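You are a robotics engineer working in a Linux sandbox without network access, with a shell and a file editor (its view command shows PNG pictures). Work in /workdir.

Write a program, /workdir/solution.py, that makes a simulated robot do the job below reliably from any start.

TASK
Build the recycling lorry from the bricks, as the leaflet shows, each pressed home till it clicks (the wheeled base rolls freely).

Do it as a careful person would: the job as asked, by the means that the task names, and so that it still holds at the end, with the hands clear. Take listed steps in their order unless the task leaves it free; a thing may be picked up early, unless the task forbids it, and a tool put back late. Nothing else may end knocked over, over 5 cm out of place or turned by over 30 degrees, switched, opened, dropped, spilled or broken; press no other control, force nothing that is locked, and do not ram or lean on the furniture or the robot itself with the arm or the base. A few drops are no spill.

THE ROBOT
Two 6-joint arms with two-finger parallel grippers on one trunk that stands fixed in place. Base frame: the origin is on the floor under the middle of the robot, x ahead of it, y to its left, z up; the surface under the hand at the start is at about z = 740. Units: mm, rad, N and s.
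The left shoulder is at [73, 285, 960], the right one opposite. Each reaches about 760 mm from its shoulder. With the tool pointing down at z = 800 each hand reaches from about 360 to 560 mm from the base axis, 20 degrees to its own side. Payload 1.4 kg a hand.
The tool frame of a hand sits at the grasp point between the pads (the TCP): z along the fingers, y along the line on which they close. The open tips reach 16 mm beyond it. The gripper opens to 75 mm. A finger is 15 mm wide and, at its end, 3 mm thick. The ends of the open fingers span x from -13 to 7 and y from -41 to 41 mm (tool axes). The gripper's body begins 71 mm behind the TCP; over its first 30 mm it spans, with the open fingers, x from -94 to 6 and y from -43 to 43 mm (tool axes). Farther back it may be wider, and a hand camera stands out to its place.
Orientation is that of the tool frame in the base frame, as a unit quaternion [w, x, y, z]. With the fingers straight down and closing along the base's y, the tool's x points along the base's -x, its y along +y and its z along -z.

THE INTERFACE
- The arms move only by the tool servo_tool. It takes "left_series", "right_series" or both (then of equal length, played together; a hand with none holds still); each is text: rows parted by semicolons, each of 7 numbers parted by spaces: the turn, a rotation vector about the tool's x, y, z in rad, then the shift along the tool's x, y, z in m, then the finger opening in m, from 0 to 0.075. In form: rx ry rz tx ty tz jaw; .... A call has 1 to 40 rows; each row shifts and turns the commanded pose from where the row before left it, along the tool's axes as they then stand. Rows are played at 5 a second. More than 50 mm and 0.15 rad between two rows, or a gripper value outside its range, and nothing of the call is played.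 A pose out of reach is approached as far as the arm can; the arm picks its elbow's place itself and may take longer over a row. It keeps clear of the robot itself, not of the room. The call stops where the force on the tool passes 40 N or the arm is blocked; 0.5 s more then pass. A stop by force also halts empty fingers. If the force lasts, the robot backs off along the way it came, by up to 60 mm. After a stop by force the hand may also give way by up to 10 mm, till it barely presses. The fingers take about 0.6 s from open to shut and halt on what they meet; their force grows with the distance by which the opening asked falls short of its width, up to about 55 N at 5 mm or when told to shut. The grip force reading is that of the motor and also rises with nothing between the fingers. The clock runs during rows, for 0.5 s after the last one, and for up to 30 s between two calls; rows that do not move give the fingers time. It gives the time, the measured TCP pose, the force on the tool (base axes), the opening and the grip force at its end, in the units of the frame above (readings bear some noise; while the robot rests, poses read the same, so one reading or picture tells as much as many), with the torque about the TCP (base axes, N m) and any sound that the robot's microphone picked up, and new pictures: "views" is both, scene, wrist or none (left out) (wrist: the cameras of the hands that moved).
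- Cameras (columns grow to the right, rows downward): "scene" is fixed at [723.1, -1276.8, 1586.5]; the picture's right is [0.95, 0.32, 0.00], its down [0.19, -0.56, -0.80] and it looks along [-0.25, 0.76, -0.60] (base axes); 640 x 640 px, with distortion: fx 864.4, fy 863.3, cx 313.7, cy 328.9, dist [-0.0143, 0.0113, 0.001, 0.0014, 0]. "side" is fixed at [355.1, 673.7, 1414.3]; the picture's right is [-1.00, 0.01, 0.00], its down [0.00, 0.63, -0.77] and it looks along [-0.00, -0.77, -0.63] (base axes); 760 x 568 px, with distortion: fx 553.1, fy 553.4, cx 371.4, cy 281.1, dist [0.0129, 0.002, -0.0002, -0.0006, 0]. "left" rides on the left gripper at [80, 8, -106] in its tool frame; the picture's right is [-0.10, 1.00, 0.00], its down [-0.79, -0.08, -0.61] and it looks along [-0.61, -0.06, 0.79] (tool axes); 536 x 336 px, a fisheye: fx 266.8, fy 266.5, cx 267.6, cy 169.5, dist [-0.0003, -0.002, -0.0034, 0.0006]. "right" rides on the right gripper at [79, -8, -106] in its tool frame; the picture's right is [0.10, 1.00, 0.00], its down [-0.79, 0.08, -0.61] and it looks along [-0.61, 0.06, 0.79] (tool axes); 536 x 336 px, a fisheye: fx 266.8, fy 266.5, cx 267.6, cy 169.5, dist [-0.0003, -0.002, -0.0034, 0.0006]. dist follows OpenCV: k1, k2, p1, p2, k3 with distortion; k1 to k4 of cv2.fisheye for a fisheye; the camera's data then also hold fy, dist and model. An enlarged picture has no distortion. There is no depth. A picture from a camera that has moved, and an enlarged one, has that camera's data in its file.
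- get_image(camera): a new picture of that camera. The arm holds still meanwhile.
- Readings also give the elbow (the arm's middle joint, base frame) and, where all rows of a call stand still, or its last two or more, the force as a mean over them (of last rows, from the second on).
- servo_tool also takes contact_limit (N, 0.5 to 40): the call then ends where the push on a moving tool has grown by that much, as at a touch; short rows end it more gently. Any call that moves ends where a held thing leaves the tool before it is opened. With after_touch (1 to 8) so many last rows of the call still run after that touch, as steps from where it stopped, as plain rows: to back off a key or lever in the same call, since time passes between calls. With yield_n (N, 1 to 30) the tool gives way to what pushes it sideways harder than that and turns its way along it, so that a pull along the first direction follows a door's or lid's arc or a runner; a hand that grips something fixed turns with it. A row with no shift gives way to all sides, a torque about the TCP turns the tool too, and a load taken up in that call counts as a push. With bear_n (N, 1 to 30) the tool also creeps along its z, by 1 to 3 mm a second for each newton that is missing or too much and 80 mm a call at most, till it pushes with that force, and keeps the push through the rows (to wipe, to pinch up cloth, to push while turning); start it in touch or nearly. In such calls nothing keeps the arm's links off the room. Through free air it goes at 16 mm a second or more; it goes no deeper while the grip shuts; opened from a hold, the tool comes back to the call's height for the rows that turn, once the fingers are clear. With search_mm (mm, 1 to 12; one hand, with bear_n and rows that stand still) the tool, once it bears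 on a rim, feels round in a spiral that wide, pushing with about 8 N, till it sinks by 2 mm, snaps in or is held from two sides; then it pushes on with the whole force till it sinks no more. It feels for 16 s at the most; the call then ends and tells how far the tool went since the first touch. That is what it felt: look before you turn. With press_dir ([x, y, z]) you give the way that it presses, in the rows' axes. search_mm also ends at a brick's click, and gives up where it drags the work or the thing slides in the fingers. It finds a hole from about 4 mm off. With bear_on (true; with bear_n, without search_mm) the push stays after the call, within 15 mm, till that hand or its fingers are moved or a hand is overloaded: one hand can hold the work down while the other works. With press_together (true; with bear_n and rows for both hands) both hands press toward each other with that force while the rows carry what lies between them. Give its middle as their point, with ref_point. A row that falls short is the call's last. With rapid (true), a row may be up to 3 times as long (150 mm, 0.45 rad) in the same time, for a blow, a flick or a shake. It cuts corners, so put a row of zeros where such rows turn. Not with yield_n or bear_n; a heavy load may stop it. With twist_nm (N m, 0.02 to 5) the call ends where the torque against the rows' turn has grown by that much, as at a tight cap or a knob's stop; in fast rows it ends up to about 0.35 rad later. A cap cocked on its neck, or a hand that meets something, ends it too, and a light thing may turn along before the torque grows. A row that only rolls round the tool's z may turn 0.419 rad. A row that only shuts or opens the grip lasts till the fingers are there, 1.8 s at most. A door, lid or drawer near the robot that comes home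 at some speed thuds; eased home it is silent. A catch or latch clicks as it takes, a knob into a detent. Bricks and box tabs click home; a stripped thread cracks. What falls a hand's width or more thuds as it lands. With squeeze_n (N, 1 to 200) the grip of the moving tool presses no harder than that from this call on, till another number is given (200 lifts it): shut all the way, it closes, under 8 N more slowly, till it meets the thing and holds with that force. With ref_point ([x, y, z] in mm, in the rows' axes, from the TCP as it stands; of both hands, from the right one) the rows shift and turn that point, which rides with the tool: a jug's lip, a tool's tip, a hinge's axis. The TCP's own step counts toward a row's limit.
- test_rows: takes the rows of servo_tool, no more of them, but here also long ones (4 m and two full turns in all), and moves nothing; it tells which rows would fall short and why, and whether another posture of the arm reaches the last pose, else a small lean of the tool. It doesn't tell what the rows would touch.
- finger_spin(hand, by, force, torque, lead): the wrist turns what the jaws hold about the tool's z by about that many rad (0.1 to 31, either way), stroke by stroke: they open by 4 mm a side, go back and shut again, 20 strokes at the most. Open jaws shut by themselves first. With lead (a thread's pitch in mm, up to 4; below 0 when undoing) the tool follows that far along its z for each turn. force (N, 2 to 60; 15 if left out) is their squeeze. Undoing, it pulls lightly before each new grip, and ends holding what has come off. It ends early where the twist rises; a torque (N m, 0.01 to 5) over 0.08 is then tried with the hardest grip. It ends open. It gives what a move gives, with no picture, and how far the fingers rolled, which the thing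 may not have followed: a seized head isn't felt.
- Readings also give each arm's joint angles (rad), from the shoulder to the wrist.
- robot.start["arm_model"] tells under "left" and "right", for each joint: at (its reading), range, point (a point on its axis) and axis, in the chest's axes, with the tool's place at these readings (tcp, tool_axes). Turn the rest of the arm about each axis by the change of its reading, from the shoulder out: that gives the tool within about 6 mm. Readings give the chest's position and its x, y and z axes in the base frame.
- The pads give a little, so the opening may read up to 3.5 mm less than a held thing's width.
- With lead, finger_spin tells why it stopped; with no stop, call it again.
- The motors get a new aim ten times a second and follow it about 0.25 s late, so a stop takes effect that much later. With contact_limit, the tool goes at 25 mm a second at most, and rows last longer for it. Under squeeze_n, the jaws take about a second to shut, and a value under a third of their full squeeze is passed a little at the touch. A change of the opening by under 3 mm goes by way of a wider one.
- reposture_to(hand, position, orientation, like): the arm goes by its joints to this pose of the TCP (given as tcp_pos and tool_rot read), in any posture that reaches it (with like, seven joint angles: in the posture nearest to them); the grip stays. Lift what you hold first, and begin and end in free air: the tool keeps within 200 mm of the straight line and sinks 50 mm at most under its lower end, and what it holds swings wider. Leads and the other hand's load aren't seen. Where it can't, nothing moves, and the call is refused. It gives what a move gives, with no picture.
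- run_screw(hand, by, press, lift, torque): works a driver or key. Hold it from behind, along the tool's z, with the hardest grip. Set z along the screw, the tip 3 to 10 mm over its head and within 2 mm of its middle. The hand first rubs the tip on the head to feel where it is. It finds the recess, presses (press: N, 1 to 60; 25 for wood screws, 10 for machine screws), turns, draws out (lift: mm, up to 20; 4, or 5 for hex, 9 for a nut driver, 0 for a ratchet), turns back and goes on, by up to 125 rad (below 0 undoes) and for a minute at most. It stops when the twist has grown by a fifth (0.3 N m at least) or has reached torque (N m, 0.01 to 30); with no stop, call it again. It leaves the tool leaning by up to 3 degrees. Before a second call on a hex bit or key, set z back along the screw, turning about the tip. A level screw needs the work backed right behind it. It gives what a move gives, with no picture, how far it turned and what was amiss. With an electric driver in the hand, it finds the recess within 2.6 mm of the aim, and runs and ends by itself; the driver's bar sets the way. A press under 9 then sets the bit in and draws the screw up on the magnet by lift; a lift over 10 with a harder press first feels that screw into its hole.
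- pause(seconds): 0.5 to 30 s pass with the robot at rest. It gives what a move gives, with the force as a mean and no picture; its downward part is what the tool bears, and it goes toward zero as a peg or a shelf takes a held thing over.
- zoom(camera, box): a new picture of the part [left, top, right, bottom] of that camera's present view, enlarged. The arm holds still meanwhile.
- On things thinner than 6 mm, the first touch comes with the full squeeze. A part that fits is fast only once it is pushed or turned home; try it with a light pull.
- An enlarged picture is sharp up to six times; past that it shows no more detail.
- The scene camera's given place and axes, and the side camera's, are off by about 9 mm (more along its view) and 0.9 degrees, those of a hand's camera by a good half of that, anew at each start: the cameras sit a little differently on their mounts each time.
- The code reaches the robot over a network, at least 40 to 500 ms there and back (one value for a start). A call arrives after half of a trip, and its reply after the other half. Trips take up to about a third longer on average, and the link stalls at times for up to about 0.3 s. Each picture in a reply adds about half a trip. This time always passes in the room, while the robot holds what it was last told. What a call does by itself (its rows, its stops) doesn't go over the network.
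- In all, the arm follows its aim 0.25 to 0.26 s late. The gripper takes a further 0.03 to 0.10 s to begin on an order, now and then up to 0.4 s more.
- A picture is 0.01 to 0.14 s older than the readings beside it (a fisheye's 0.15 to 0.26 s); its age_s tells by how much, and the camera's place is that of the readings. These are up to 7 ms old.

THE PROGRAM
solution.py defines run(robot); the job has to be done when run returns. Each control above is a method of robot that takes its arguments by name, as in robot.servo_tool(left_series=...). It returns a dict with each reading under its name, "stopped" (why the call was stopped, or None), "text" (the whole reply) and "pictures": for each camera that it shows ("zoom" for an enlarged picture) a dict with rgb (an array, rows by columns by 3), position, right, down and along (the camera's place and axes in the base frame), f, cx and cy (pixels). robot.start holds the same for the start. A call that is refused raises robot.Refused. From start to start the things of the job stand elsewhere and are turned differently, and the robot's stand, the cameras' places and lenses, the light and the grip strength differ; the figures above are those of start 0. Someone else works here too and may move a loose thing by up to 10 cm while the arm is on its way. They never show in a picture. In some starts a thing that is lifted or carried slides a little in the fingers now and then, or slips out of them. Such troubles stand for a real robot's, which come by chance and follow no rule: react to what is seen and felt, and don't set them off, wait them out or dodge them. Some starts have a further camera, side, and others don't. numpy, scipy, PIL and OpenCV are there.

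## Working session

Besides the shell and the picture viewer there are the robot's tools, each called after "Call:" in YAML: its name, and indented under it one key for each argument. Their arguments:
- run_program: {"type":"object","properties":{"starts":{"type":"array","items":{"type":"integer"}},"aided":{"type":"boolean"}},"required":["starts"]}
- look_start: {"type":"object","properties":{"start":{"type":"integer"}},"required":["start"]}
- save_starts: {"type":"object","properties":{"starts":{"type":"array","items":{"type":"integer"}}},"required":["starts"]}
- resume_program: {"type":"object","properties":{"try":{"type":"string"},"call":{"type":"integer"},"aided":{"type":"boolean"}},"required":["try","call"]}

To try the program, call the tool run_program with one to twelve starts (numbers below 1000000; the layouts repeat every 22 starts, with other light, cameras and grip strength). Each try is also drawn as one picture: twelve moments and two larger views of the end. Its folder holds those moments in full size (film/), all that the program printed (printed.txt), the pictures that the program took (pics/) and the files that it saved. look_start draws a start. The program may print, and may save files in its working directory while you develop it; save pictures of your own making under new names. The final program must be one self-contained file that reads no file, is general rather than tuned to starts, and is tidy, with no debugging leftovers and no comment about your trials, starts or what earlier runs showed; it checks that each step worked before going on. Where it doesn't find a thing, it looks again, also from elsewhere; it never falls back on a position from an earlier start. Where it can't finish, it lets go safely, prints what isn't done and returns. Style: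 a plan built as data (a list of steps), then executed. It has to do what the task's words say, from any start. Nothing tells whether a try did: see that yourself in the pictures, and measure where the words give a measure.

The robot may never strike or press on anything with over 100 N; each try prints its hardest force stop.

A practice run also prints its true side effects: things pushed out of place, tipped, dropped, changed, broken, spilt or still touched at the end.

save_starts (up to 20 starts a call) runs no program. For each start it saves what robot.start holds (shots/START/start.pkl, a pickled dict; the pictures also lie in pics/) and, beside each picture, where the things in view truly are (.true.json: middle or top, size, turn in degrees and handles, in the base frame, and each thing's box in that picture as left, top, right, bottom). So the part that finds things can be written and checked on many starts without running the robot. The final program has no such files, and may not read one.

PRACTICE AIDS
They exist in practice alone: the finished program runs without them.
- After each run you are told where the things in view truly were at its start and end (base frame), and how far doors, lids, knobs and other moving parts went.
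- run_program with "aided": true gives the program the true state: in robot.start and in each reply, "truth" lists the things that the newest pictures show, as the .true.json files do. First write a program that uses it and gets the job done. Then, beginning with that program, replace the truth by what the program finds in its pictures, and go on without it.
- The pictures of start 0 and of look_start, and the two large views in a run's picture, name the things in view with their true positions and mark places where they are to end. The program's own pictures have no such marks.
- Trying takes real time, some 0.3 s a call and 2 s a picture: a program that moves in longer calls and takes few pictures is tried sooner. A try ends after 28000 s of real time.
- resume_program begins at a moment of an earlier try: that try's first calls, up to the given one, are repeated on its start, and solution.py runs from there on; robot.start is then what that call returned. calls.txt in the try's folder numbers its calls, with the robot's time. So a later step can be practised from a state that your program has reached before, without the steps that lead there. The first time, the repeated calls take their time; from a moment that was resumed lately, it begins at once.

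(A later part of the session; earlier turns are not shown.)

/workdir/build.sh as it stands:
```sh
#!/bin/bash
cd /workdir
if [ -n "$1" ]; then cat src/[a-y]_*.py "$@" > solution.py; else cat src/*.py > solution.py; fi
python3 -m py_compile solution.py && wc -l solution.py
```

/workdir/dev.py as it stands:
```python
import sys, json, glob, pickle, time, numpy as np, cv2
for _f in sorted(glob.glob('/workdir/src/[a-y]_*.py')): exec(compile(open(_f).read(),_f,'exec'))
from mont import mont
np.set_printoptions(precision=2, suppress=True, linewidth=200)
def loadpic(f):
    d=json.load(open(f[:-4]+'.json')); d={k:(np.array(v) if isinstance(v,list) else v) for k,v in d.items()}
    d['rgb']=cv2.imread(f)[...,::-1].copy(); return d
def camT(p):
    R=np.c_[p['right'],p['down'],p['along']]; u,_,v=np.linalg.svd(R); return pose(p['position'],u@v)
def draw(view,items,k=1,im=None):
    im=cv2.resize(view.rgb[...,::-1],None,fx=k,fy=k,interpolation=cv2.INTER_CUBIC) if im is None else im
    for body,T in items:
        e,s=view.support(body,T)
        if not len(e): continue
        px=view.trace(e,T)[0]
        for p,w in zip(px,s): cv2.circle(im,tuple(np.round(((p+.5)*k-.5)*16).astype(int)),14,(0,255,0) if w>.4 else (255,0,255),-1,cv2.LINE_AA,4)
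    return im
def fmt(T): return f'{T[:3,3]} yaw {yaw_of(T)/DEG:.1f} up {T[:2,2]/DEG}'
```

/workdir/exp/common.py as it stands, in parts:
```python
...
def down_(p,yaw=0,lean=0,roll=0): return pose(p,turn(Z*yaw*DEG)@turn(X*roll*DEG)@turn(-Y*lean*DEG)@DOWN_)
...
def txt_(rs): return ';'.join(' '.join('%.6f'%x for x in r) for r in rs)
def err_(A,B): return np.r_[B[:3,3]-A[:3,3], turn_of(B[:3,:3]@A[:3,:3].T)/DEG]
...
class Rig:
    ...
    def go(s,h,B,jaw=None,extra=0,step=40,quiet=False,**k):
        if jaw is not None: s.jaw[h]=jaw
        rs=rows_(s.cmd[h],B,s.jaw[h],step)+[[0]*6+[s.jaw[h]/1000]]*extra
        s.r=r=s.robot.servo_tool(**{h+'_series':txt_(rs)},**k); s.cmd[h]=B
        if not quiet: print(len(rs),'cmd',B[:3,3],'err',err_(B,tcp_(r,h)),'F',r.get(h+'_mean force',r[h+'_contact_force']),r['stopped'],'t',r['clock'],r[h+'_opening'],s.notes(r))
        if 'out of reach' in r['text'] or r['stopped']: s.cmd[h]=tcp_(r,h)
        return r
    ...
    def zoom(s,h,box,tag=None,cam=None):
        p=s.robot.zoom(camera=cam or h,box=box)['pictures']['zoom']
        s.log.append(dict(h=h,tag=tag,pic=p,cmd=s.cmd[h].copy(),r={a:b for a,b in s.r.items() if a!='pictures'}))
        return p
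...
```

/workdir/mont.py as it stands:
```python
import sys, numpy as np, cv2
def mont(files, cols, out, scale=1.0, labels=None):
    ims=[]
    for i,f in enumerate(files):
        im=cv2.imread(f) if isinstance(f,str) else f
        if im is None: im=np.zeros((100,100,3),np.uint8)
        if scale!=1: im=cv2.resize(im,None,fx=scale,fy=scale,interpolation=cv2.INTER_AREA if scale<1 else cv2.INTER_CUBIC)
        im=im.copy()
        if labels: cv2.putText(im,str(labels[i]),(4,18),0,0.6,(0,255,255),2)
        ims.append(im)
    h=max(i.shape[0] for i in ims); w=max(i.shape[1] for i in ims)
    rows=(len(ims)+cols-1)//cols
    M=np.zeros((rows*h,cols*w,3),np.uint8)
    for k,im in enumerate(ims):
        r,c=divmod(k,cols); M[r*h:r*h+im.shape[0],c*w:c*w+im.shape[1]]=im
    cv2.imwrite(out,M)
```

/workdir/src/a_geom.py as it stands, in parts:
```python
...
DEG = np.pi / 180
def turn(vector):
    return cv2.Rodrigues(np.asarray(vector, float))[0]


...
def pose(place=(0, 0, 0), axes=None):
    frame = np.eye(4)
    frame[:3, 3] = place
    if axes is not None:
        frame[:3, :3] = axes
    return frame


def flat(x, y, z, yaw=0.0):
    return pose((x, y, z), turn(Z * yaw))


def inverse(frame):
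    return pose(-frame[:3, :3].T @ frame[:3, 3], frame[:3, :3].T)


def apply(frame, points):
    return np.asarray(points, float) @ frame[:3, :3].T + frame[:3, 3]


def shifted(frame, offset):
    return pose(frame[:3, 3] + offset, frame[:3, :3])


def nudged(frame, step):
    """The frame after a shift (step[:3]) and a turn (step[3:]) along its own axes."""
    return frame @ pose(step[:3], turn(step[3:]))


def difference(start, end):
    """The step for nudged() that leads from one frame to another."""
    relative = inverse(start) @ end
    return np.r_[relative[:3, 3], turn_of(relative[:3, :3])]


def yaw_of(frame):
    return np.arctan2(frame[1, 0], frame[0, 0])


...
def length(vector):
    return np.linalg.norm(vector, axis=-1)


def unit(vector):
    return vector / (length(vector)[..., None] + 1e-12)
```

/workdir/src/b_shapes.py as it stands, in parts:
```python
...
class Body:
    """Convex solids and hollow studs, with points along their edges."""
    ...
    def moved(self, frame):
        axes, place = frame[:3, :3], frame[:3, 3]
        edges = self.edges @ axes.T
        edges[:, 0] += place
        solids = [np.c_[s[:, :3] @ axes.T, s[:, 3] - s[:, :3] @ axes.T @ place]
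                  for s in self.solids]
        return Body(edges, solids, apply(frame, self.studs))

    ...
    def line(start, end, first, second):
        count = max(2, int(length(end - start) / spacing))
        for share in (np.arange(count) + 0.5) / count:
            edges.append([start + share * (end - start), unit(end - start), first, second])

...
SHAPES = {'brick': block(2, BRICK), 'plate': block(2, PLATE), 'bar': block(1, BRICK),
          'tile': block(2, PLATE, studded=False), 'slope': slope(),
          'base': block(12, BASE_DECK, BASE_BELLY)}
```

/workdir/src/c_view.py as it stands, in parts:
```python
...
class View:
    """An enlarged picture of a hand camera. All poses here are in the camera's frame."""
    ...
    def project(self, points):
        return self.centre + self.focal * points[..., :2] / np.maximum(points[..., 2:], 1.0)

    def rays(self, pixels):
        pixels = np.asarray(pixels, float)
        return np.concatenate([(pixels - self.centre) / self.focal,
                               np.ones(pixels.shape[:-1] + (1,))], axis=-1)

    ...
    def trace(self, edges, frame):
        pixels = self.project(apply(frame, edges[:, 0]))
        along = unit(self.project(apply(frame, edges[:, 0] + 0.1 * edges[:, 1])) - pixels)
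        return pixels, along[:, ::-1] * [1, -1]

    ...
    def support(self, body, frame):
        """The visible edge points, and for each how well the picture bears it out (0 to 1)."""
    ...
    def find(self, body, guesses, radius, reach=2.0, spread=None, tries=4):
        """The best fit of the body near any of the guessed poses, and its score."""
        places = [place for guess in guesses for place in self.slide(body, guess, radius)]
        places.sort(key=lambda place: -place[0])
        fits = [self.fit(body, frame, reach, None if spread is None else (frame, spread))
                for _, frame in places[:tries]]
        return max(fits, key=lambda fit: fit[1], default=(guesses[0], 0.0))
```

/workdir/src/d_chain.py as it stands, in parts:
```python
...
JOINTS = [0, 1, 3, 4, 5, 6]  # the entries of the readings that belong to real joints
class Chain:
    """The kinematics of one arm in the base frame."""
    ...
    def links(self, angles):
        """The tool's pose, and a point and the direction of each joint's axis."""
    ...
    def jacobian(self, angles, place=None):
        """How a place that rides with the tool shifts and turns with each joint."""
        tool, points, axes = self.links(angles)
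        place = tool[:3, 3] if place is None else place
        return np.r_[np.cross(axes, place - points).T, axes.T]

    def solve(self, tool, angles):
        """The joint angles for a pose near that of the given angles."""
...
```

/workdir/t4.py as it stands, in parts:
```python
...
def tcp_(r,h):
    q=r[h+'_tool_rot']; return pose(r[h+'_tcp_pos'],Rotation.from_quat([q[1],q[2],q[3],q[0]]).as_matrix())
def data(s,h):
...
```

```bash
cd /workdir; cat > t6.py <<'EOF'
from dev import *
def tcp_(r,h):
    q=r[h+'_tool_rot']; return pose(r[h+'_tcp_pos'],Rotation.from_quat([q[1],q[2],q[3],q[0]]).as_matrix())
_,_,log=pickle.load(open(glob.glob('runs/*_start7/log.pkl')[-1],'rb')); ims=[]
for k,e in enumerate(log[::2]):
    v=View(e['pic']); T=inverse(camT(e['pic']))@tcp_(e['r'],'left'); s=3.0
    a,b=np.meshgrid(np.arange(-120*s,110*s)/s,np.arange(-150*s,40*s)/s)
    P=np.dstack([a,0*a,b]) if k<2 else np.dstack([0*a-3,a,b])
    im=cv2.remap(v.rgb[...,::-1],v.project(apply(T,P)).astype(np.float32),None,cv2.INTER_CUBIC); im=(255*(im/255.)**0.55).astype(np.uint8)
    for x in range(-120,110,20): cv2.line(im,(int((x+120)*s),0),(int((x+120)*s),999),(0,0,255) if x==0 else (0,200,200),1); cv2.putText(im,str(x),(int((x+120)*s),560),0,.4,(0,0,0))
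    for z in range(-140,40,20): cv2.line(im,(0,int((z+150)*s)),(999,int((z+150)*s)),(0,0,255) if z==0 else (0,200,200),1); cv2.putText(im,str(z),(0,int((z+150)*s)),0,.4,(0,0,0))
    ims.append(im)
ims.append((255*(log[7]['pic']['rgb'][...,::-1]/255.)**.5).astype(np.uint8))
mont(ims,3,'v/a.png')
EOF
python3 t6.py
```

```text
(no output)
```

View /workdir/v/a.png

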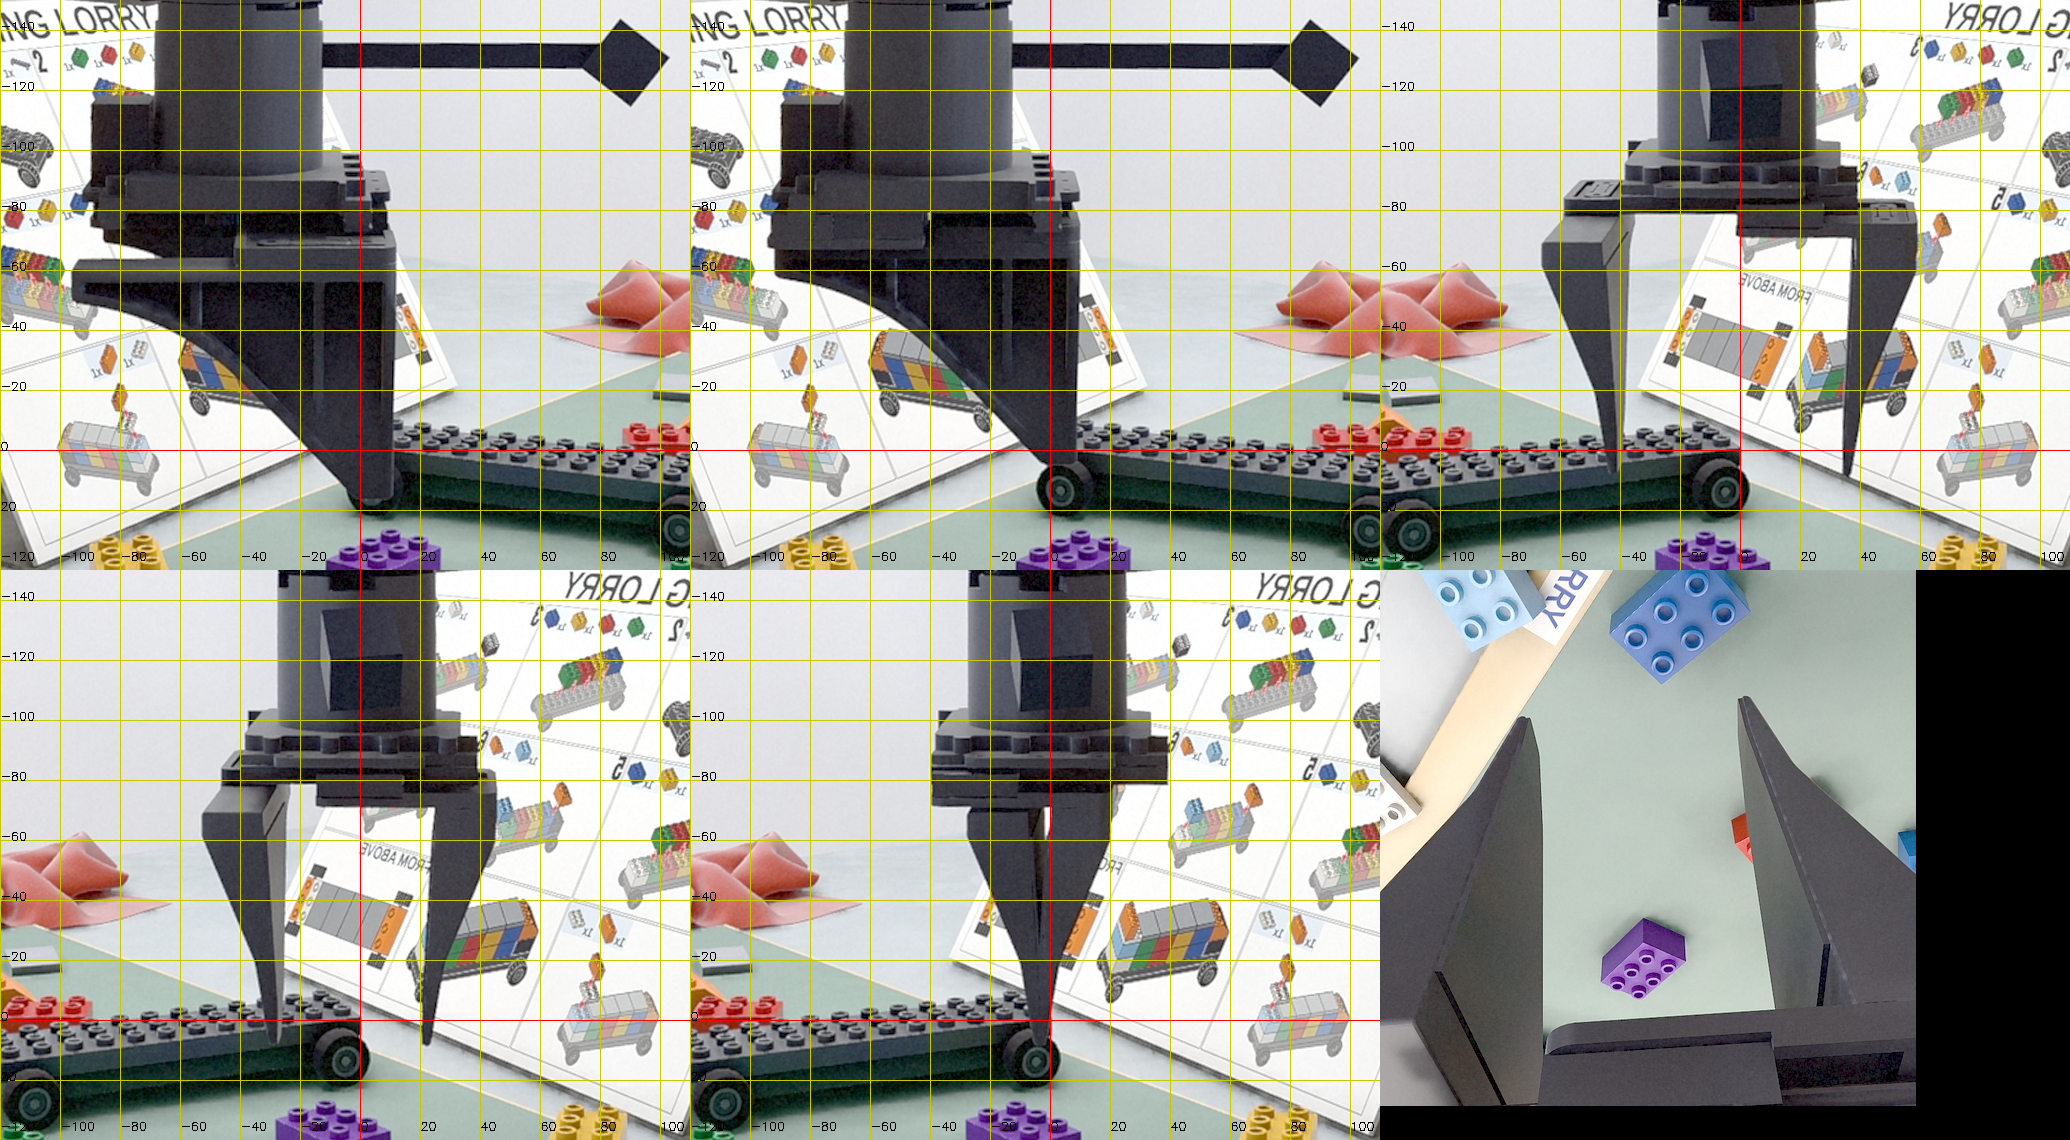

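```bash
cd /workdir
cat > exp/e5.py <<'EOF'
def steps_(frames,jaw):
    return [[*difference(a,b)[3:],*(difference(a,b)[:3]/1000),jaw/1000] for a,b in zip(frames,frames[1:])]
def run(robot):
    g=Rig(robot); h='right'; rng=np.random.default_rng(2)
    ch=Chain(robot.start['arm_model'][h],np.array(robot.start['chest position']))
    Q=lambda T: ch.solve(T,np.array(g.r[h+'_joint angles'])[JOINTS])
    band=np.array([11,18,18,14,10,12])/1000
    g.go('left',down_([300,420,980],20),quiet=True)
    res={}
    for k in range(6):
        B=down_([rng.uniform(330,480),rng.uniform(-400,-200),870],rng.uniform(-60,60),12)
        for name,amp,n,rep,sg in (('a',1.5,10,1,[1,1,1,1,1,1]),('b',1.5,20,1,[1,1,1,1,1,1]),('c',1.3,10,2,[1,1,1,1,1,1]),('d',1.3,10,2,[1,1,-1,1,1,1]),('e',2.5,20,1,[1,1,-1,1,1,1]),('f',1.0,19,2,[1,1,-1,1,1,1])):
            g.go(h,shifted(B,rng.uniform(-25,25,3)),quiet=True); g.go(h,B,quiet=True); q=Q(B)
            e0=(Q(tcp_(g.r,h))-q)*1000; c0=err_(B,tcp_(g.r,h))
            fr=[B]
            for i in range(n): fr+=[ch.links(q+band*sg*amp*(1-i/n)*(-1)**i)[0]]*rep
            g.r=robot.servo_tool(right_series=txt_(steps_(fr+[B],75)))
            res.setdefault('none',[]).append(np.r_[e0,c0]); res.setdefault(name,[]).append(np.r_[(Q(tcp_(g.r,h))-q)*1000,err_(B,tcp_(g.r,h))])
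    for k,v in res.items(): print(k,'mean',np.mean(v,0).round(1),'sd',np.std(v,0).round(1))
    for yaw,lean in ((0,12),(0,0),(80,12)):
        B=down_([370,-400,790],yaw,lean); g.go(h,shifted(B,[0,0,60]),jaw=0,quiet=True); g.go(h,B,quiet=True)
        for z in list(range(780,735,-5))+[750,760,770,790]:
            B=down_([370,-400,z],yaw,lean); g.go(h,B,extra=2,quiet=True); T=tcp_(g.r,h); dq=(Q(B)-Q(T))
            F=np.r_[g.r[h+'_mean force'],np.array(g.r[h+'_torque'])*1000]; tau=ch.jacobian(Q(T)).T@F/1000
            print(z,err_(B,T).round(1),'F',F[:3].round(1),'dq',(dq*1000).round(0),'tau',tau.round(2),g.r['stopped'] or '')
            if g.r['stopped']: break
        g.go(h,down_([370,-400,850],yaw,lean),quiet=True)
EOF
./build.sh exp/common.py exp/e5.py
```

```text
440 solution.py
```

Call:
run_program:
  starts: [0]

```text
start 0: the program crashed; ended at 9 s after 7 calls; force stops 0; side effects: none; picture: runs/009_start0/film.png
truly, at the start (base frame, mm): dark grey wheeled base middle [448.0, -276.0, 767.0], turned -108.0 degrees; blue two-by-three brick middle [333.0, 296.0, 752.0], turned 35.0 degrees; yellow two-by-three brick middle [294.0, -305.0, 761.0], turned -124.0 degrees; red two-by-three brick middle [349.0, -89.0, 761.0], turned 79.0 degrees; green two-by-three brick middle [356.0, 92.0, 761.0], turned -116.0 degrees; black two-by-three brick middle [289.0, 175.0, 761.0], turned 54.0 degrees; white two-by-three brick middle [508.0, -99.0, 761.0], turned 15.0 degrees; blue two-by-three brick middle [513.0, 25.0, 761.0], turned 54.0 degrees; yellow two-by-three brick middle [297.0, 21.0, 761.0], turned -91.0 degrees; red two-by-three brick middle [406.0, 23.0, 761.0], turned 96.0 degrees; green two-by-three brick middle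 [465.0, 102.0, 761.0], turned -166.0 degrees; orange two-by-three sloped brick middle [293.0, -656.0, 752.0], turned 120.0 degrees; light blue two-by-three brick middle [250.0, -151.0, 760.0], turned -80.0 degrees; grey two-by-three building tile middle [383.0, -663.0, 743.0], turned -58.0 degrees; grey two-by-three building tile middle [406.0, -485.0, 752.0], turned 87.0 degrees; grey two-by-three building tile middle [220.0, -564.0, 748.0], turned 108.0 degrees
truly, at the end (base frame, mm): dark grey wheeled base middle [448.0, -276.0, 767.0], turned -108.0 degrees; blue two-by-three brick middle [333.0, 296.0, 752.0], turned 35.0 degrees; yellow two-by-three brick middle [294.0, -305.0, 761.0], turned -124.0 degrees; red two-by-three brick middle [349.0, -89.0, 761.0], turned 79.0 degrees; green two-by-three brick middle [356.0, 92.0, 761.0], turned -116.0 degrees; black two-by-three brick middle [289.0, 175.0, 761.0], turned 54.0 degrees; white two-by-three brick middle [508.0, -99.0, 761.0], turned 15.0 degrees; blue two-by-three brick middle [513.0, 25.0, 761.0], turned 54.0 degrees; yellow two-by-three brick middle [297.0, 21.0, 761.0], turned -91.0 degrees; red two-by-three brick middle [406.0, 23.0, 761.0], turned 96.0 degrees; green two-by-three brick middle [465.0, 102.0, 761.0], turned -166.0 degrees; orange two-by-three sloped brick middle [293.0, -656.0, 752.0], turned 120.0 degrees; light blue two-by-three brick middle [250.0, -151.0, 760.0], turned -80.0 degrees; grey two-by-three building tile middle [383.0, -663.0, 743.0], turned -58.0 degrees; grey two-by-three building tile middle [406.0, -485.0, 752.0], turned 87.0 degrees; grey two-by-three building tile middle [220.0, -564.0, 748.0], turned 108.0 degrees
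Traceback (most recent call last):
  File "solution.py", line 430, in run
    g.r=robot.servo_tool(right_series=txt_(steps_(fr+[B],75)))
        ~~~~~~~~~~~~~~~~^^^^^^^^^^^^^^^^^^^^^^^^^^^^^^^^^^^^^^
Refused: row 2 steps farther than a row can; nothing moved
```

```bash
cd /workdir; cat $(ls -d runs/* | tail -1)/printed.txt
```

```text
Traceback (most recent call last):
  File "solution.py", line 430, in run
    g.r=robot.servo_tool(right_series=txt_(steps_(fr+[B],75)))
        ~~~~~~~~~~~~~~~~^^^^^^^^^^^^^^^^^^^^^^^^^^^^^^^^^^^^^^
Refused: row 2 steps farther than a row can; nothing moved
```

```bash
cd /workdir; python3 - <<'EOF'
s=open('exp/e5.py').read()
a=s.index("(('a',1.5"); b=s.index("):\n            g.go(h,shifted")
s=s[:a]+"(('a',1.5,10,1,[1,1,-1,1,1,1]),('b',1.5,20,1,[1,1,-1,1,1,1]),('c',1.3,10,2,[1,1,-1,-1,1,1]),('d',1.3,10,2,[1,1,-1,1,1,1]),('e',2.0,20,1,[1,1,-1,-1,1,1]),('f',1.0,19,2,[1,1,-1,1,1,1])"+s[b:]
open('exp/e5.py','w').write(s)
EOF
./build.sh exp/common.py exp/e5.py
```

```text
440 solution.py
```

Call:
run_program:
  starts: [0]

```text
start 0: the program ran to its end; ended at 299 s after 157 calls; force stops 0; side effects: none; picture: runs/010_start0/film.png
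truly, at the start (base frame, mm): dark grey wheeled base middle [448.0, -276.0, 767.0], turned -108.0 degrees; blue two-by-three brick middle [333.0, 296.0, 752.0], turned 35.0 degrees; yellow two-by-three brick middle [294.0, -305.0, 761.0], turned -124.0 degrees; red two-by-three brick middle [349.0, -89.0, 761.0], turned 79.0 degrees; green two-by-three brick middle [356.0, 92.0, 761.0], turned -116.0 degrees; black two-by-three brick middle [289.0, 175.0, 761.0], turned 54.0 degrees; white two-by-three brick middle [508.0, -99.0, 761.0], turned 15.0 degrees; blue two-by-three brick middle [513.0, 25.0, 761.0], turned 54.0 degrees; yellow two-by-three brick middle [297.0, 21.0, 761.0], turned -91.0 degrees; red two-by-three brick middle [406.0, 23.0, 761.0], turned 96.0 degrees; green two-by-three brick middle [465.0, 102.0, 761.0], turned -166.0 degrees; orange two-by-three sloped brick middle [293.0, -656.0, 752.0], turned 120.0 degrees; light blue two-by-three brick middle [250.0, -151.0, 760.0], turned -80.0 degrees; grey two-by-three building tile middle [383.0, -663.0, 743.0], turned -58.0 degrees; grey two-by-three building tile middle [406.0, -485.0, 752.0], turned 87.0 degrees; grey two-by-three building tile middle [220.0, -564.0, 748.0], turned 108.0 degrees
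truly, at the end (base frame, mm): dark grey wheeled base middle [448.0, -276.0, 767.0], turned -108.0 degrees; blue two-by-three brick middle [333.0, 296.0, 752.0], turned 35.0 degrees; yellow two-by-three brick middle [294.0, -305.0, 761.0], turned -124.0 degrees; red two-by-three brick middle [349.0, -89.0, 761.0], turned 79.0 degrees; green two-by-three brick middle [356.0, 92.0, 761.0], turned -116.0 degrees; black two-by-three brick middle [289.0, 175.0, 761.0], turned 54.0 degrees; white two-by-three brick middle [508.0, -99.0, 761.0], turned 15.0 degrees; blue two-by-three brick middle [513.0, 25.0, 761.0], turned 54.0 degrees; yellow two-by-three brick middle [297.0, 21.0, 761.0], turned -91.0 degrees; red two-by-three brick middle [406.0, 23.0, 761.0], turned 96.0 degrees; green two-by-three brick middle [465.0, 102.0, 761.0], turned -166.0 degrees; orange two-by-three sloped brick middle [293.0, -656.0, 752.0], turned 120.0 degrees; light blue two-by-three brick middle [250.0, -151.0, 760.0], turned -80.0 degrees; grey two-by-three building tile middle [383.0, -663.0, 743.0], turned -58.0 degrees; grey two-by-three building tile middle [406.0, -485.0, 752.0], turned 87.0 degrees; grey two-by-three building tile middle [220.0, -564.0, 748.0], turned 108.0 degrees
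  0.04 -0.01] 
745 [ 4.4 -0.3 17.8 -0.1 -0.8 -0.1] F [-0.7  0.8  9.8] dq [ -1.  45.  15. -46.   2.  -3.] tau [ 0.2  -2.85 -1.1   0.6  -0.05  0.02] 
740 [ 4.2 -0.7 22.1  0.1 -0.8 -0.2] F [-2.9  0.9 12.5] dq [  2.  56.  17. -60.   6.  -2.] tau [-0.05 -3.33 -0.7   1.15  0.05  0.07] 
750 [ 4.2 -0.8 13.2  0.  -0.8 -0.2] F [-0.7  1.   7.8] dq [  1.  33.  13. -32.   4.  -3.] tau [ 0.26 -2.29 -0.85  0.48 -0.03  0.03] 
760 [ 4.1  0.   4.2  0.  -0.7 -0.1] F [0.2 0.6 2.6] dq [-1.  9.  9. -6.  3. -3.] tau [ 0.2  -0.92 -0.51  0.   -0.09  0.04] 
770 [-0.3  0.7 -4.4  0.3  0.3 -0.2] F [ 1.2  0.  -2. ] dq [  1. -15.   4.   4.   4.  -3.] tau [ 0.1   0.38 -0.17 -0.36 -0.08  0.02] 
790 [-1.6  0.9 -5.1  0.3  0.8 -0.2] F [-0.2  0.8 -2.4] dq [  0. -19.   4.  -0.   2.  -4.] tau [ 0.19  0.73  0.44 -0.09 -0.12  0.06] 
780 [ 3.3 -1.   5.9 -0.6 -0.5 -0.2] F [0.4 0.3 1.8] dq [-4. 14.  9. -9. -8. -8.] tau [ 0.14 -0.55 -0.4  -0.01 -0.01 -0.01] 
775 [ 3.7 -1.   5.7 -0.6 -0.6 -0.2] F [-0.1  0.3  1.7] dq [-4. 13.  9. -8. -6. -7.] tau [ 0.05 -0.46 -0.22  0.07  0.02  0.05] 
770 [ 3.  -0.4  5.5 -0.6 -0.6 -0.2] F [ 0.  -0.   1.8] dq [-5. 15.  4. -5. -6. -8.] tau [-0.   -0.49 -0.27  0.07  0.06  0.01] 
765 [ 3.4 -0.4  6.7 -0.6 -0.6 -0.2] F [-0.7  0.2  1.4] dq [ -5.  18.   6. -10.  -6.  -9.] tau [-0.04 -0.27  0.06  0.19  0.04  0.05] 
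760 [ 3.7 -0.6  7.1 -0.6 -0.7 -0.1] F [ 0.  -0.3  2. ] dq [-5. 20.  6. -9. -7. -8.] tau [-0.08 -0.64 -0.4  -0.02  0.09 -0.  ] 
755 [ 3.6 -0.9 10.9 -0.6 -0.7 -0.1] F [-1.   0.6  5.5] dq [ -4.  31.   8. -23.  -7.  -7.] tau [ 0.11 -1.43 -0.45  0.32  0.05  0.04] 
750 [ 3.8 -0.6 15.4 -0.7 -0.7 -0. ] F [-1.8  0.3  9.8] dq [ -6.  44.  11. -39.  -8.  -6.] tau [-0.05 -2.6  -0.9   0.51  0.1   0.06] 
745 [ 4.2 -0.3 20.2 -0.6 -0.7 -0.1] F [-2.9  0.8 13.1] dq [ -7.  57.  15. -56.  -7.  -9.] tau [ 0.03 -3.4  -1.01  0.76  0.08  0.08] 
740 [ 4.1 -0.8 24.7 -0.6 -0.7 -0.1] F [-4.7  1.3 17.6] dq [ -5.  71.  17. -72.  -7.  -7.] tau [-0.   -4.46 -1.06  1.17  0.18  0.16] 
750 [ 4.3 -0.2 15.7 -0.6 -0.7 -0.1] F [-2.1  0.6  9.9] dq [ -7.  44.  13. -40.  -7.  -9.] tau [-0.01 -2.65 -0.88  0.5   0.13  0.07] 
760 [ 3.9 -0.5  6.3 -0.6 -0.7 -0.1] F [-0.8  0.3  3.6] dq [-6. 17.  6. -7. -7. -8.] tau [ 0.03 -1.02 -0.36  0.14  0.08 -0.01] 
770 [-0.2  0.2 -2.7 -0.4  0.3 -0.2] F [ 1.4 -0.2 -2.5] dq [ -5.  -9.  -1.   8.  -8. -10.] tau [ 0.05  0.5  -0.13 -0.34 -0.03 -0.03] 
790 [-3.9  1.3 -3.8 -0.2  0.8 -0.3] F [-0.2  0.4 -2. ] dq [ -4.  -6. -10.   7.  -7. -10.] tau [ 0.1   0.66  0.51  0.06 -0.06  0.02]
```

```bash
cd /workdir; head -32 $(ls -d runs/* | tail -1)/printed.txt
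```

```text
none mean [ 1.   1.9 -0.7  1.1  0.5  2.5 -0.2  0.4 -0.2  0.   0.1 -0.1] sd [ 5.2 13.5 11.8  7.4  3.3  5.6  2.4  1.9  4.   0.2  0.5  0.1]
a mean [ 1.2  3.7 -3.2  3.6 -0.2  2.1 -0.1  0.4 -0.4  0.1  0.2 -0. ] sd [2.3 4.3 5.6 3.8 1.5 1.7 1.1 0.8 0.6 0.1 0.1 0.1]
b mean [ 0.9  2.8 -3.3  3.2 -0.6  1.   0.1  0.3 -0.1  0.   0.1 -0. ] sd [1.7 0.8 4.6 3.1 1.3 1.5 0.9 0.5 1.  0.1 0.1 0.1]
c mean [ 0.3  4.7 -3.5  1.6 -0.4  2.6  0.3  0.2 -0.6  0.   0.1 -0.1] sd [1.9 2.3 5.1 4.  1.1 2.7 1.2 0.5 1.4 0.1 0.2 0.1]
d mean [ 0.5  4.7 -4.3  2.4  0.4  0.6  0.4  0.  -0.5 -0.   0.1 -0. ] sd [0.5 2.  3.2 4.4 1.  2.  1.  0.1 1.2 0.  0.2 0.1]
e mean [ 0.3  5.8 -3.3  1.4 -0.4  3.1  0.2  0.1 -1.1  0.1  0.2 -0.2] sd [2.2 2.5 3.5 0.8 2.  2.5 1.  0.9 0.7 0.2 0.1 0.1]
f mean [ 0.2  4.6 -2.7  2.3  0.   2.3 -0.1  0.1 -1.   0.   0.2 -0.1] sd [0.7 4.1 5.  3.7 0.8 2.4 0.9 0.4 1.3 0.1 0.2 0.1]
780 [ 3.3 -2.5  4.9 -0.5 -0.6 -0.4] F [0.3 0.4 1.6] dq [ 1. 11.  8. -5. -7. -4.] tau [ 0.11 -0.52 -0.37 -0.04 -0.02  0.07] 
775 [ 3.  -1.6  6.2 -0.4 -0.6 -0.3] F [ 0.4 -0.2  2. ] dq [ -0.  16.   7. -10.  -5.  -4.] tau [-0.05 -0.67 -0.55 -0.11  0.06  0.02] 
770 [ 3.8 -1.6  6.8 -0.4 -0.7 -0.3] F [0.5 0.  1.4] dq [ -0.  17.   9. -11.  -4.  -4.] tau [ 0.07 -0.5  -0.44 -0.1   0.04 -0.02] 
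765 [ 3.9 -1.8  6.5 -0.4 -0.6 -0.3] F [-0.4  0.4  1.6] dq [ -0.  15.  11. -13.  -5.  -4.] tau [ 0.06 -0.36 -0.06  0.13 -0.01  0.04] 
760 [ 4.5 -2.   6.7 -0.4 -0.6 -0.3] F [ 0.  -0.4  1.7] dq [ -0.  14.  13. -15.  -5.  -4.] tau [-0.13 -0.54 -0.36 -0.03  0.1  -0.03] 
755 [ 4.3 -2.5 11.2 -0.4 -0.7 -0.3] F [-0.3 -0.2  6.9] dq [  2.  29.  14. -28.  -4.  -2.] tau [-0.09 -1.97 -1.05  0.1   0.07 -0.  ] 
750 [ 4.3 -2.5 15.7 -0.4 -0.7 -0.3] F [-1.   0.2 11.1] dq [  2.  43.  16. -44.  -4.  -2.] tau [ 0.02 -3.11 -1.46  0.29  0.05 -0.04] 
745 [ 4.5 -2.1 20.3 -0.4 -0.7 -0.2] F [-1.9  0.5 13.9] dq [  0.  57.  19. -61.  -4.  -2.] tau [-0.02 -3.75 -1.55  0.5   0.06  0.01] 
740 [ 4.5 -2.1 24.5 -0.4 -0.7 -0.2] F [-4.4  1.  18.8] dq [  0.  70.  20. -76.  -4.  -2.] tau [-0.15 -4.79 -1.36  1.06  0.11  0.06] 
750 [ 4.7 -1.7 15.5 -0.4 -0.7 -0.2] F [-1.5  0.4 11.6] dq [ -1.  42.  17. -44.  -4.  -3.] tau [-0.02 -3.22 -1.38  0.36  0.12 -0.03] 
760 [ 4.5 -1.8  6.5 -0.4 -0.7 -0.2] F [ 0.4 -0.1  4.5] dq [ -1.  15.  11. -11.  -4.  -3.] tau [-0.01 -1.43 -0.97 -0.1   0.03  0.01] 
770 [ 1.9 -0.3 -2.8 -0.3  0.1 -0.1] F [ 2.8 -1.3 -1.9] dq [ -4. -13.   6.   8.  -7.  -5.] tau [-0.05 -0.02 -0.97 -0.74  0.09 -0.12] 
790 [-4.2  1.  -6.2  0.   0.7 -0.2] F [-0.4  0.5 -2.2] dq [ -1. -13. -13.  13.  -4.  -4.] tau [ 0.09  0.69  0.57  0.08 -0.01  0.02] 
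780 [ 4.2 -0.3  4.6 -0.1 -0.8  0. ] F [-0.7 -0.4  1.5] dq [-1. 10.  9. -5.  2. -1.] tau [-0.17 -0.3   0.05  0.24  0.08 -0.04] 
775 [ 3.9  0.4  4.1  0.  -0.8  0. ] F [ 0.5 -0.6  1.7] dq [-2. 10.  6. -3.  4. -2.] tau [-0.08 -0.63 -0.51 -0.07  0.09 -0.09] 
770 [ 4.1  0.1  5.2 -0.1 -0.9  0. ] F [ 0.4 -0.2  1.8] dq [-2. 14.  5. -3.  2. -2.] tau [ 0.02 -0.58 -0.4   0.02 -0.02 -0.05] 
765 [ 3.9  0.3  4.9  0.  -0.8  0. ] F [-0.1 -0.2  1.7] dq [-2. 12.  6. -5.  4. -2.] tau [-0.03 -0.5  -0.22  0.1   0.05 -0.05] 
760 [ 4.2  1.2  5.2  0.  -0.7  0. ] F [-0.6 -0.8  1.4] dq [-5. 12.  9. -9.  3. -5.] tau [-0.26 -0.31 -0.    0.2   0.12 -0.07] 
755 [ 4.5  0.5  8.5 -0.1 -0.8  0. ] F [-0.5 -0.1  4.6] dq [ -4.  21.  10. -17.   2.  -4.] tau [-0.01 -1.33 -0.51  0.28  0.08 -0.09] 
750 [ 4.6  0.4 13.1 -0.1 -0.8  0. ] F [-1.8  0.4  7.2] dq [ -4.  33.  13. -31.   2.  -4.] tau [-0.01 -1.87 -0.34  0.72  0.04 -0.01] 
745 [ 4.4 -0.3 17.8 -0.1 -0.8 -0.1] F [-0.7  0.8  9.8] dq [ -1.  45.  15. -46.   2.  -3.] tau [ 0.2  -2.85 -1.1   0.6  -0.05  0.02] 
740 [ 4.2 -0.7 22.1  0.1 -0.8 -0.2] F [-2.9  0.9 12.5] dq [  2.  56.  17. -60.   6.  -2.] tau [-0.05 -3.33 -0.7   1.15  0.05  0.07] 
750 [ 4.2 -0.8 13.2  0.  -0.8 -0.2] F [-0.7  1.   7.8] dq [  1.  33.  13. -32.   4.  -3.] tau [ 0.26 -2.29 -0.85  0.48 -0.03  0.03] 
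760 [ 4.1  0.   4.2  0.  -0.7 -0.1] F [0.2 0.6 2.6] dq [-1.  9.  9. -6.  3. -3.] tau [ 0.2  -0.92 -0.51  0.   -0.09  0.04] 
770 [-0.3  0.7 -4.4  0.3  0.3 -0.2] F [ 1.2  0.  -2. ] dq [  1. -15.   4.   4.   4.  -3.] tau [ 0.1   0.38 -0.17 -0.36 -0.08  0.02] 
```

```bash
cd /workdir
cat > src/e_arm.py <<'EOF'


# ------------------------------------------------------------------ an arm, its hand and its camera

STIFFNESS = np.array([80, 80, 80, 10, 10, 10]) * 1e3  # N mm per rad of each joint
DEAD_BAND = np.array([11, 18, -18, 14, 10, 12]) / 1e3  # rad in which friction holds each joint
TIP = np.array([3.0, 0.0, 16.0])  # the point between the fingertips, in the tool's frame
WIDE = 75.0
DOWN = np.diag([-1.0, 1.0, -1.0])


class Trouble(Exception):
    """A step did not work out."""


def hand_pose(tip, yaw, lean=0.0, roll=0.0):
    """The tool with its fingertips at a place, heading along yaw and leaning out that way."""
    axes = turn(Z * yaw) @ turn(X * roll) @ turn(-Y * lean) @ DOWN
    return pose(np.asarray(tip) - axes @ TIP, axes)


def finger_screens(opening):
    """The fingers as solids in the tool's frame, to mask them in pictures."""
    solids = []
    for side in (-1, 1):
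        for normals in ([(1, 0, 0, -6.5), (0, 0, 1, -16), (-1, 0, 1, -17), (0, 0, -1, -75),
                         (0, -side, 0, opening / 2), (0, side, 0.22, -opening / 2 - 6.5)],):
            planes = np.array(normals, float)
            solids.append(planes / length(planes[:, :3])[:, None])
    solids.append(np.array([(1, 0, 0, -8), (0, 0, 1, 66), (0, 1, 0, -65), (0, -1, 0, -65),
                            (-1, 0, 0, -95), (0, 0, -1, -100)], float))
    return Body(np.zeros((0, 4, 3)), solids, np.zeros((0, 3)))


def camera_pose(picture):
    axes = np.c_[picture['right'], picture['down'], picture['along']]
    return pose(picture['position'], Rotation.from_matrix(axes).as_matrix())


class Arm:
    """Moves one arm in true poses; `errors` tells how they differ from its readings."""

    def __init__(self, robot, side):
        self.robot, self.side = robot, side
        start = robot.start
        self.chain = Chain(start['arm_model'][side], np.array(start['chest position']))
        self.lens = self.robot.get_image(camera=side)['pictures'][side]
        self.errors = np.zeros(21)  # the mount's shift and turn, joint offsets, play, camera turn
        self.command = self._reading(start)
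        self.jaw = start[side + '_opening']
        self.synced = True
        self._take(start)
        self.mount = inverse(self.command) @ camera_pose(self.lens)
        self.sight = np.zeros(3)  # how far the camera sits from its given place

    def _reading(self, reply):
        w, x, y, z = reply[self.side + '_tool_rot']
        return pose(reply[self.side + '_tcp_pos'], Rotation.from_quat([x, y, z, w]).as_matrix())

    def _take(self, reply):
        side = self.side
        self.reply = reply
        self.angles = self.chain.solve(self._reading(reply), np.array(reply[side + '_joint angles'])[JOINTS])
        self.aim = self.chain.solve(self.command, self.angles)
        self.opening = reply[side + '_opening']
        self.force = np.array(reply.get(side + '_mean force', reply[side + '_contact_force']))

    def _base(self):
        foot = pose(self.chain.foot)
        return nudged(foot, self.errors[:6]) @ inverse(foot)

    def tool_at(self, angles, strain=0.0):
        return self._base() @ self.chain.links(angles + self.errors[6:12] + self.errors[12:18] * strain)[0]

    def angles_for(self, tool, near=None):
        near = self.angles if near is None else near
        return self.chain.solve(inverse(self._base()) @ tool, near + self.errors[6:12]) - self.errors[6:12]

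    @property
    def strain(self):
        return np.tanh((self.aim - self.angles) / 0.003)

    @property
    def tool(self):
        return self.tool_at(self.angles, self.strain)

    @property
    def eye(self):
        """The camera's pose in the tool's frame."""
        return pose(TIP, turn(self.errors[18:])) @ pose(self.sight - TIP) @ self.mount

    def play(self, aims, jaw=None, **options):
        """Plays joint aims, one a row; rows that are too long are cut up."""
        self.jaw = self.jaw if jaw is None else jaw
        frames = [self.command]
        for angles in aims:
            last, goal = frames[-1], self.chain.links(angles)[0]
            step = difference(last, goal)
            pieces = int(max(length(step[:3]) / 48, length(step[3:]) / 0.145)) + 1
            frames += [nudged(last, step * (k + 1) / pieces) for k in range(pieces)]
        text = ''
        for first in range(0, len(frames) - 1, 40):
            batch = frames[first:first + 41]
            steps = [difference(a, b) for a, b in zip(batch, batch[1:])]
            rows = ';'.join(' '.join(f'{v:.7f}' for v in (*s[3:], *s[:3] / 1e3, self.jaw / 1e3))
                            for s in steps)
            reply = self.robot.servo_tool(**{self.side + '_series': rows}, **options)
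            text += reply['text']
            halted = reply['stopped'] or 'out of reach' in reply['text']
            self.command = self._reading(reply) if halted else batch[-1]
            self._take(reply)
            if halted:
                self.synced = False
                break
        return text

    def line(self, tool, pace=30.0):
        """Joint aims along the straight way from the present aim to a pose."""
        start = self.tool_at(self.aim)
        step = difference(start, tool)
        count = int(max(length(step[:3]) / pace, length(step[3:]) / 0.13)) + 1
        aims = [self.aim]
        for k in range(count):
            aims.append(self.angles_for(nudged(start, step * (k + 1) / count), aims[-1]))
        return aims[1:]

    @staticmethod
    def wiggle(angles, size=1.3, count=12):
        """Aims that swing about the angles less and less, so that friction leaves no offset."""
        return [angles + DEAD_BAND * size * (1 - k / count) * (-1) ** k for k in range(count + 1)]

    def push_aim(self, angles, force, place):
        """The aim at which the arm, held at these angles, puts this force on that place."""
        local = apply(inverse(self._base()), place)
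        return angles + self.chain.jacobian(angles + self.errors[6:12], local)[:3].T @ force / STIFFNESS

    def look(self, place, radius, held=None):
        """An enlarged picture of a ball about a true place."""
        camera = self.tool @ self.eye
        point = apply(inverse(camera), place)
        off_axis = np.arctan2(length(point[:2]), point[2])
        middle = np.array([self.lens['cx'], self.lens['cy']]) + self.lens['f'] * off_axis * unit(point[:2])
        half = self.lens['f'] * np.arctan2(radius, length(point))
        size = np.array(self.lens['rgb'].shape[1::-1])
        half = min(half, size[1] / 2)
        middle = np.clip(middle, half, size - half)
        box = [int(round(v)) for v in (*(middle - half), *(middle + half))]
        picture = self.robot.zoom(camera=self.side, box=box)['pictures']['zoom']
        view = View(picture)
        view.angles = self.chain.solve(camera_pose(picture) @ inverse(self.mount), self.angles)
        view.strain, view.arm = self.strain, self
        view.camera = self.tool_at(view.angles, view.strain) @ self.eye
        view.screens.append((finger_screens(self.opening).moved(inverse(self.eye)), 1.5))
        return view
EOF
cat > exp/dbg.py <<'EOF'

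import pickle, time, os
np.set_printoptions(precision=2, suppress=True, linewidth=200)
cv2.setNumThreads(1)
def notes(text): return [l for l in text.split('\n') if not re.match(r'(left_|right_|chest|clock|\w+ joints allow)',l)]
def fmt(T): return f'{T[:3,3]} yaw {yaw_of(T)/DEG:.1f} up {T[:2,2]/DEG}'
def sd(d): return f'{d[:3].round(1)} {(d[3:]/DEG).round(1)}'
_n=[0]
def show(view,items,name):
    im=view.rgb[...,::-1].copy()
    for body,T in items:
        e,s=view.support(body,T)
        if not len(e): continue
        for p,w in zip(view.trace(e,T)[0],s): cv2.circle(im,tuple(np.round(p*16).astype(int)),12,(0,255,0) if w>.4 else (255,0,255),-1,cv2.LINE_AA,4)
    _n[0]+=1; cv2.putText(im,f'{_n[0]} {name}',(4,530),0,.6,(0,255,255),2); os.makedirs('dbg',exist_ok=True); cv2.imwrite(f'dbg/{_n[0]:03d}.jpg',im)
def true_pose(t):
    c=t['centre']; return flat(c[0],c[1],t['foot_top_z'][0],(t['yaw']+(0 if 'base' in t['name'] or 'slope' in t['name'] else 90))*DEG)
EOF
cat > exp/e6.py <<'EOF'
def tips(arm):
    v=arm.look(apply(arm.tool,TIP),55); grey=cv2.GaussianBlur(v.rgb.max(2).astype(np.float32),(0,0),1); E=inverse(arm.eye); rays=[]
    for side in (-1,1):
        P=np.array([6,side*(arm.opening/2+1.2),16]); u=v.project(apply(E,P)); up=unit(u-v.project(apply(E,P-[6,0,8])))
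        yy,xx=np.nonzero(grey<70); pts=np.c_[xx,yy]; pts=pts[length(pts-u)<50]; d=(pts-u)@up
        top=pts[d>d.max()-5].mean(0); top=top+up*(d.max()-(top-u)@up); rays.append((v.rays(top),P)); print('tip',u,top)
    y=E[:3,1]*(arm.opening+2.4); a=np.linalg.lstsq(np.c_[-rays[0][0],rays[1][0]],y,rcond=None)[0]
    mid=(rays[0][0]*a[0]+rays[1][0]*a[1])/2; arm.sight=arm.sight+[6,0,16]-apply(arm.eye,mid); print('sight',arm.sight)
def locate(arm,body,W,radius,search=25,name=''):
    v=arm.look(apply(W,[0,0,20]),radius)
    T,s=v.find(body,[inverse(v.camera)@W@flat(0,0,dz,a*DEG) for a in (-4,0,4) for dz in (-6,0,6)],search); show(v,[(body,T)],name)
    print('locate',name,round(s,2),fmt(v.camera@T)); return v.camera@T
def go(arm,T,jaw=None,wig=True,**k):
    aims=arm.line(T); t=arm.play(aims+(arm.wiggle(aims[-1]) if wig else []),jaw,**k)
    print('  go',sd(difference(T,arm.tool)),'F',arm.force,arm.opening,notes(t)); 
def run(robot):
    L=Arm(robot,'left'); go(L,hand_pose([300,420,960],.3),wig=False)
    arm=Arm(robot,'right'); truth=robot.start['truth']
    go(arm,hand_pose([330,-430,830],0,12*DEG)); tips(arm)
    base=true_pose(truth[0])@flat(0,0,0,np.pi); lorry=SHAPES['base']; brick=SHAPES['brick']
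    go(arm,base@hand_pose([0,0,130],0,0)); base=locate(arm,lorry,base,110,name='base')
    for idx,slot,flip in ((2,48,0),(3,16,np.pi),(12,-16,0)):
        W=true_pose(truth[idx]); W=W@flat(0,0,0,np.pi*(abs(yaw_of(W))>np.pi/2))
        grip=hand_pose([0,0,6],0,12*DEG)
        go(arm,shifted(W@grip,Z*90),WIDE,wig=False); go(arm,shifted(W@grip,Z*50),WIDE); W=locate(arm,brick,W,50,name='far')
        go(arm,shifted(W@grip,Z*22)); W=locate(arm,brick,W,40,6,'near')
        go(arm,W@grip,wig=False); print(notes(arm.play([arm.aim],0)),arm.opening,arm.reply['right_finger_force'])
        go(arm,shifted(W@grip,Z*90),wig=False)
        v=arm.look(apply(arm.tool,TIP),40); T,s=v.find(brick,[inverse(arm.eye)@inverse(grip)],8); show(v,[(brick,T)],'held'); held=arm.eye@T
        print('held',s,sd(difference(inverse(grip),held)))
        seat=pose([slot,0,32])
        go(arm,base@seat@pose(Z*45)@inverse(held),wig=False)
        def measure(name,search=3):
            nonlocal held,base
            v=arm.look(apply(base@seat,[-8,0,10]),55); T,s=v.find(brick,[inverse(arm.eye)@held],2,1.0); held=arm.eye@T
            v.screens.append((brick.moved(T),1.0)); B,s2=v.find(lorry,[inverse(v.camera)@base],search); base=v.camera@B
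            v.screens.pop(); show(v,[(brick,T),(lorry,B)],name); d=difference(B@seat,T); print(name,round(s,2),round(s2,2),'miss',sd(d),'base',fmt(base),'held',sd(difference(inverse(grip),held))); return d
        measure('high',7)
        for h in (14,10):
            go(arm,base@seat@pose(Z*h)@inverse(held)); measure(f'h{h}')
        goal=base@seat@pose(Z*4)@inverse(held); go(arm,goal,wig=False); measure('h4')
        q=arm.angles_for(base@seat@pose(Z*2)@inverse(held)); P=(base@seat)[:3,3]
        for F in (3,6,10,15,20,25,30):
            t=arm.play([arm.push_aim(q,-Z*F,P)]*3); print(' push',F,arm.force,notes(t),'dq',(arm.angles-q)*1000); measure(f'F{F}')
            if 'click' in t or not arm.synced: break
        t=arm.play([arm.angles]*2); t=arm.play([arm.aim],60); print(notes(t)); measure('open')
        go(arm,shifted(arm.tool,Z*60),wig=False); lorry=lorry+brick.moved(seat); base=locate(arm,lorry,base,80,7,'after')
EOF
./build.sh exp/dbg.py exp/e6.py; cat > last.sh <<'EOF'
#!/bin/bash
# last.sh [start] : folder of the newest run
ls -d /workdir/runs/*_start${1:-*} | tail -1
EOF
chmod +x last.sh; cat > dm.py <<'EOF'
import sys,glob
from mont import *
d=sys.argv[1]; f=sorted(glob.glob(d+'/dbg/*.jpg')); a=int(sys.argv[2]) if len(sys.argv)>2 else 1; b=int(sys.argv[3]) if len(sys.argv)>3 else a+23
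f=f[a-1:b]; cols=4 if len(f)<=12 else 6
mont(f,cols,'/workdir/v/a.png',float(sys.argv[4]) if len(sys.argv)>4 else (0.75 if cols==4 else 0.55))
EOF
```

```text
593 solution.py
```

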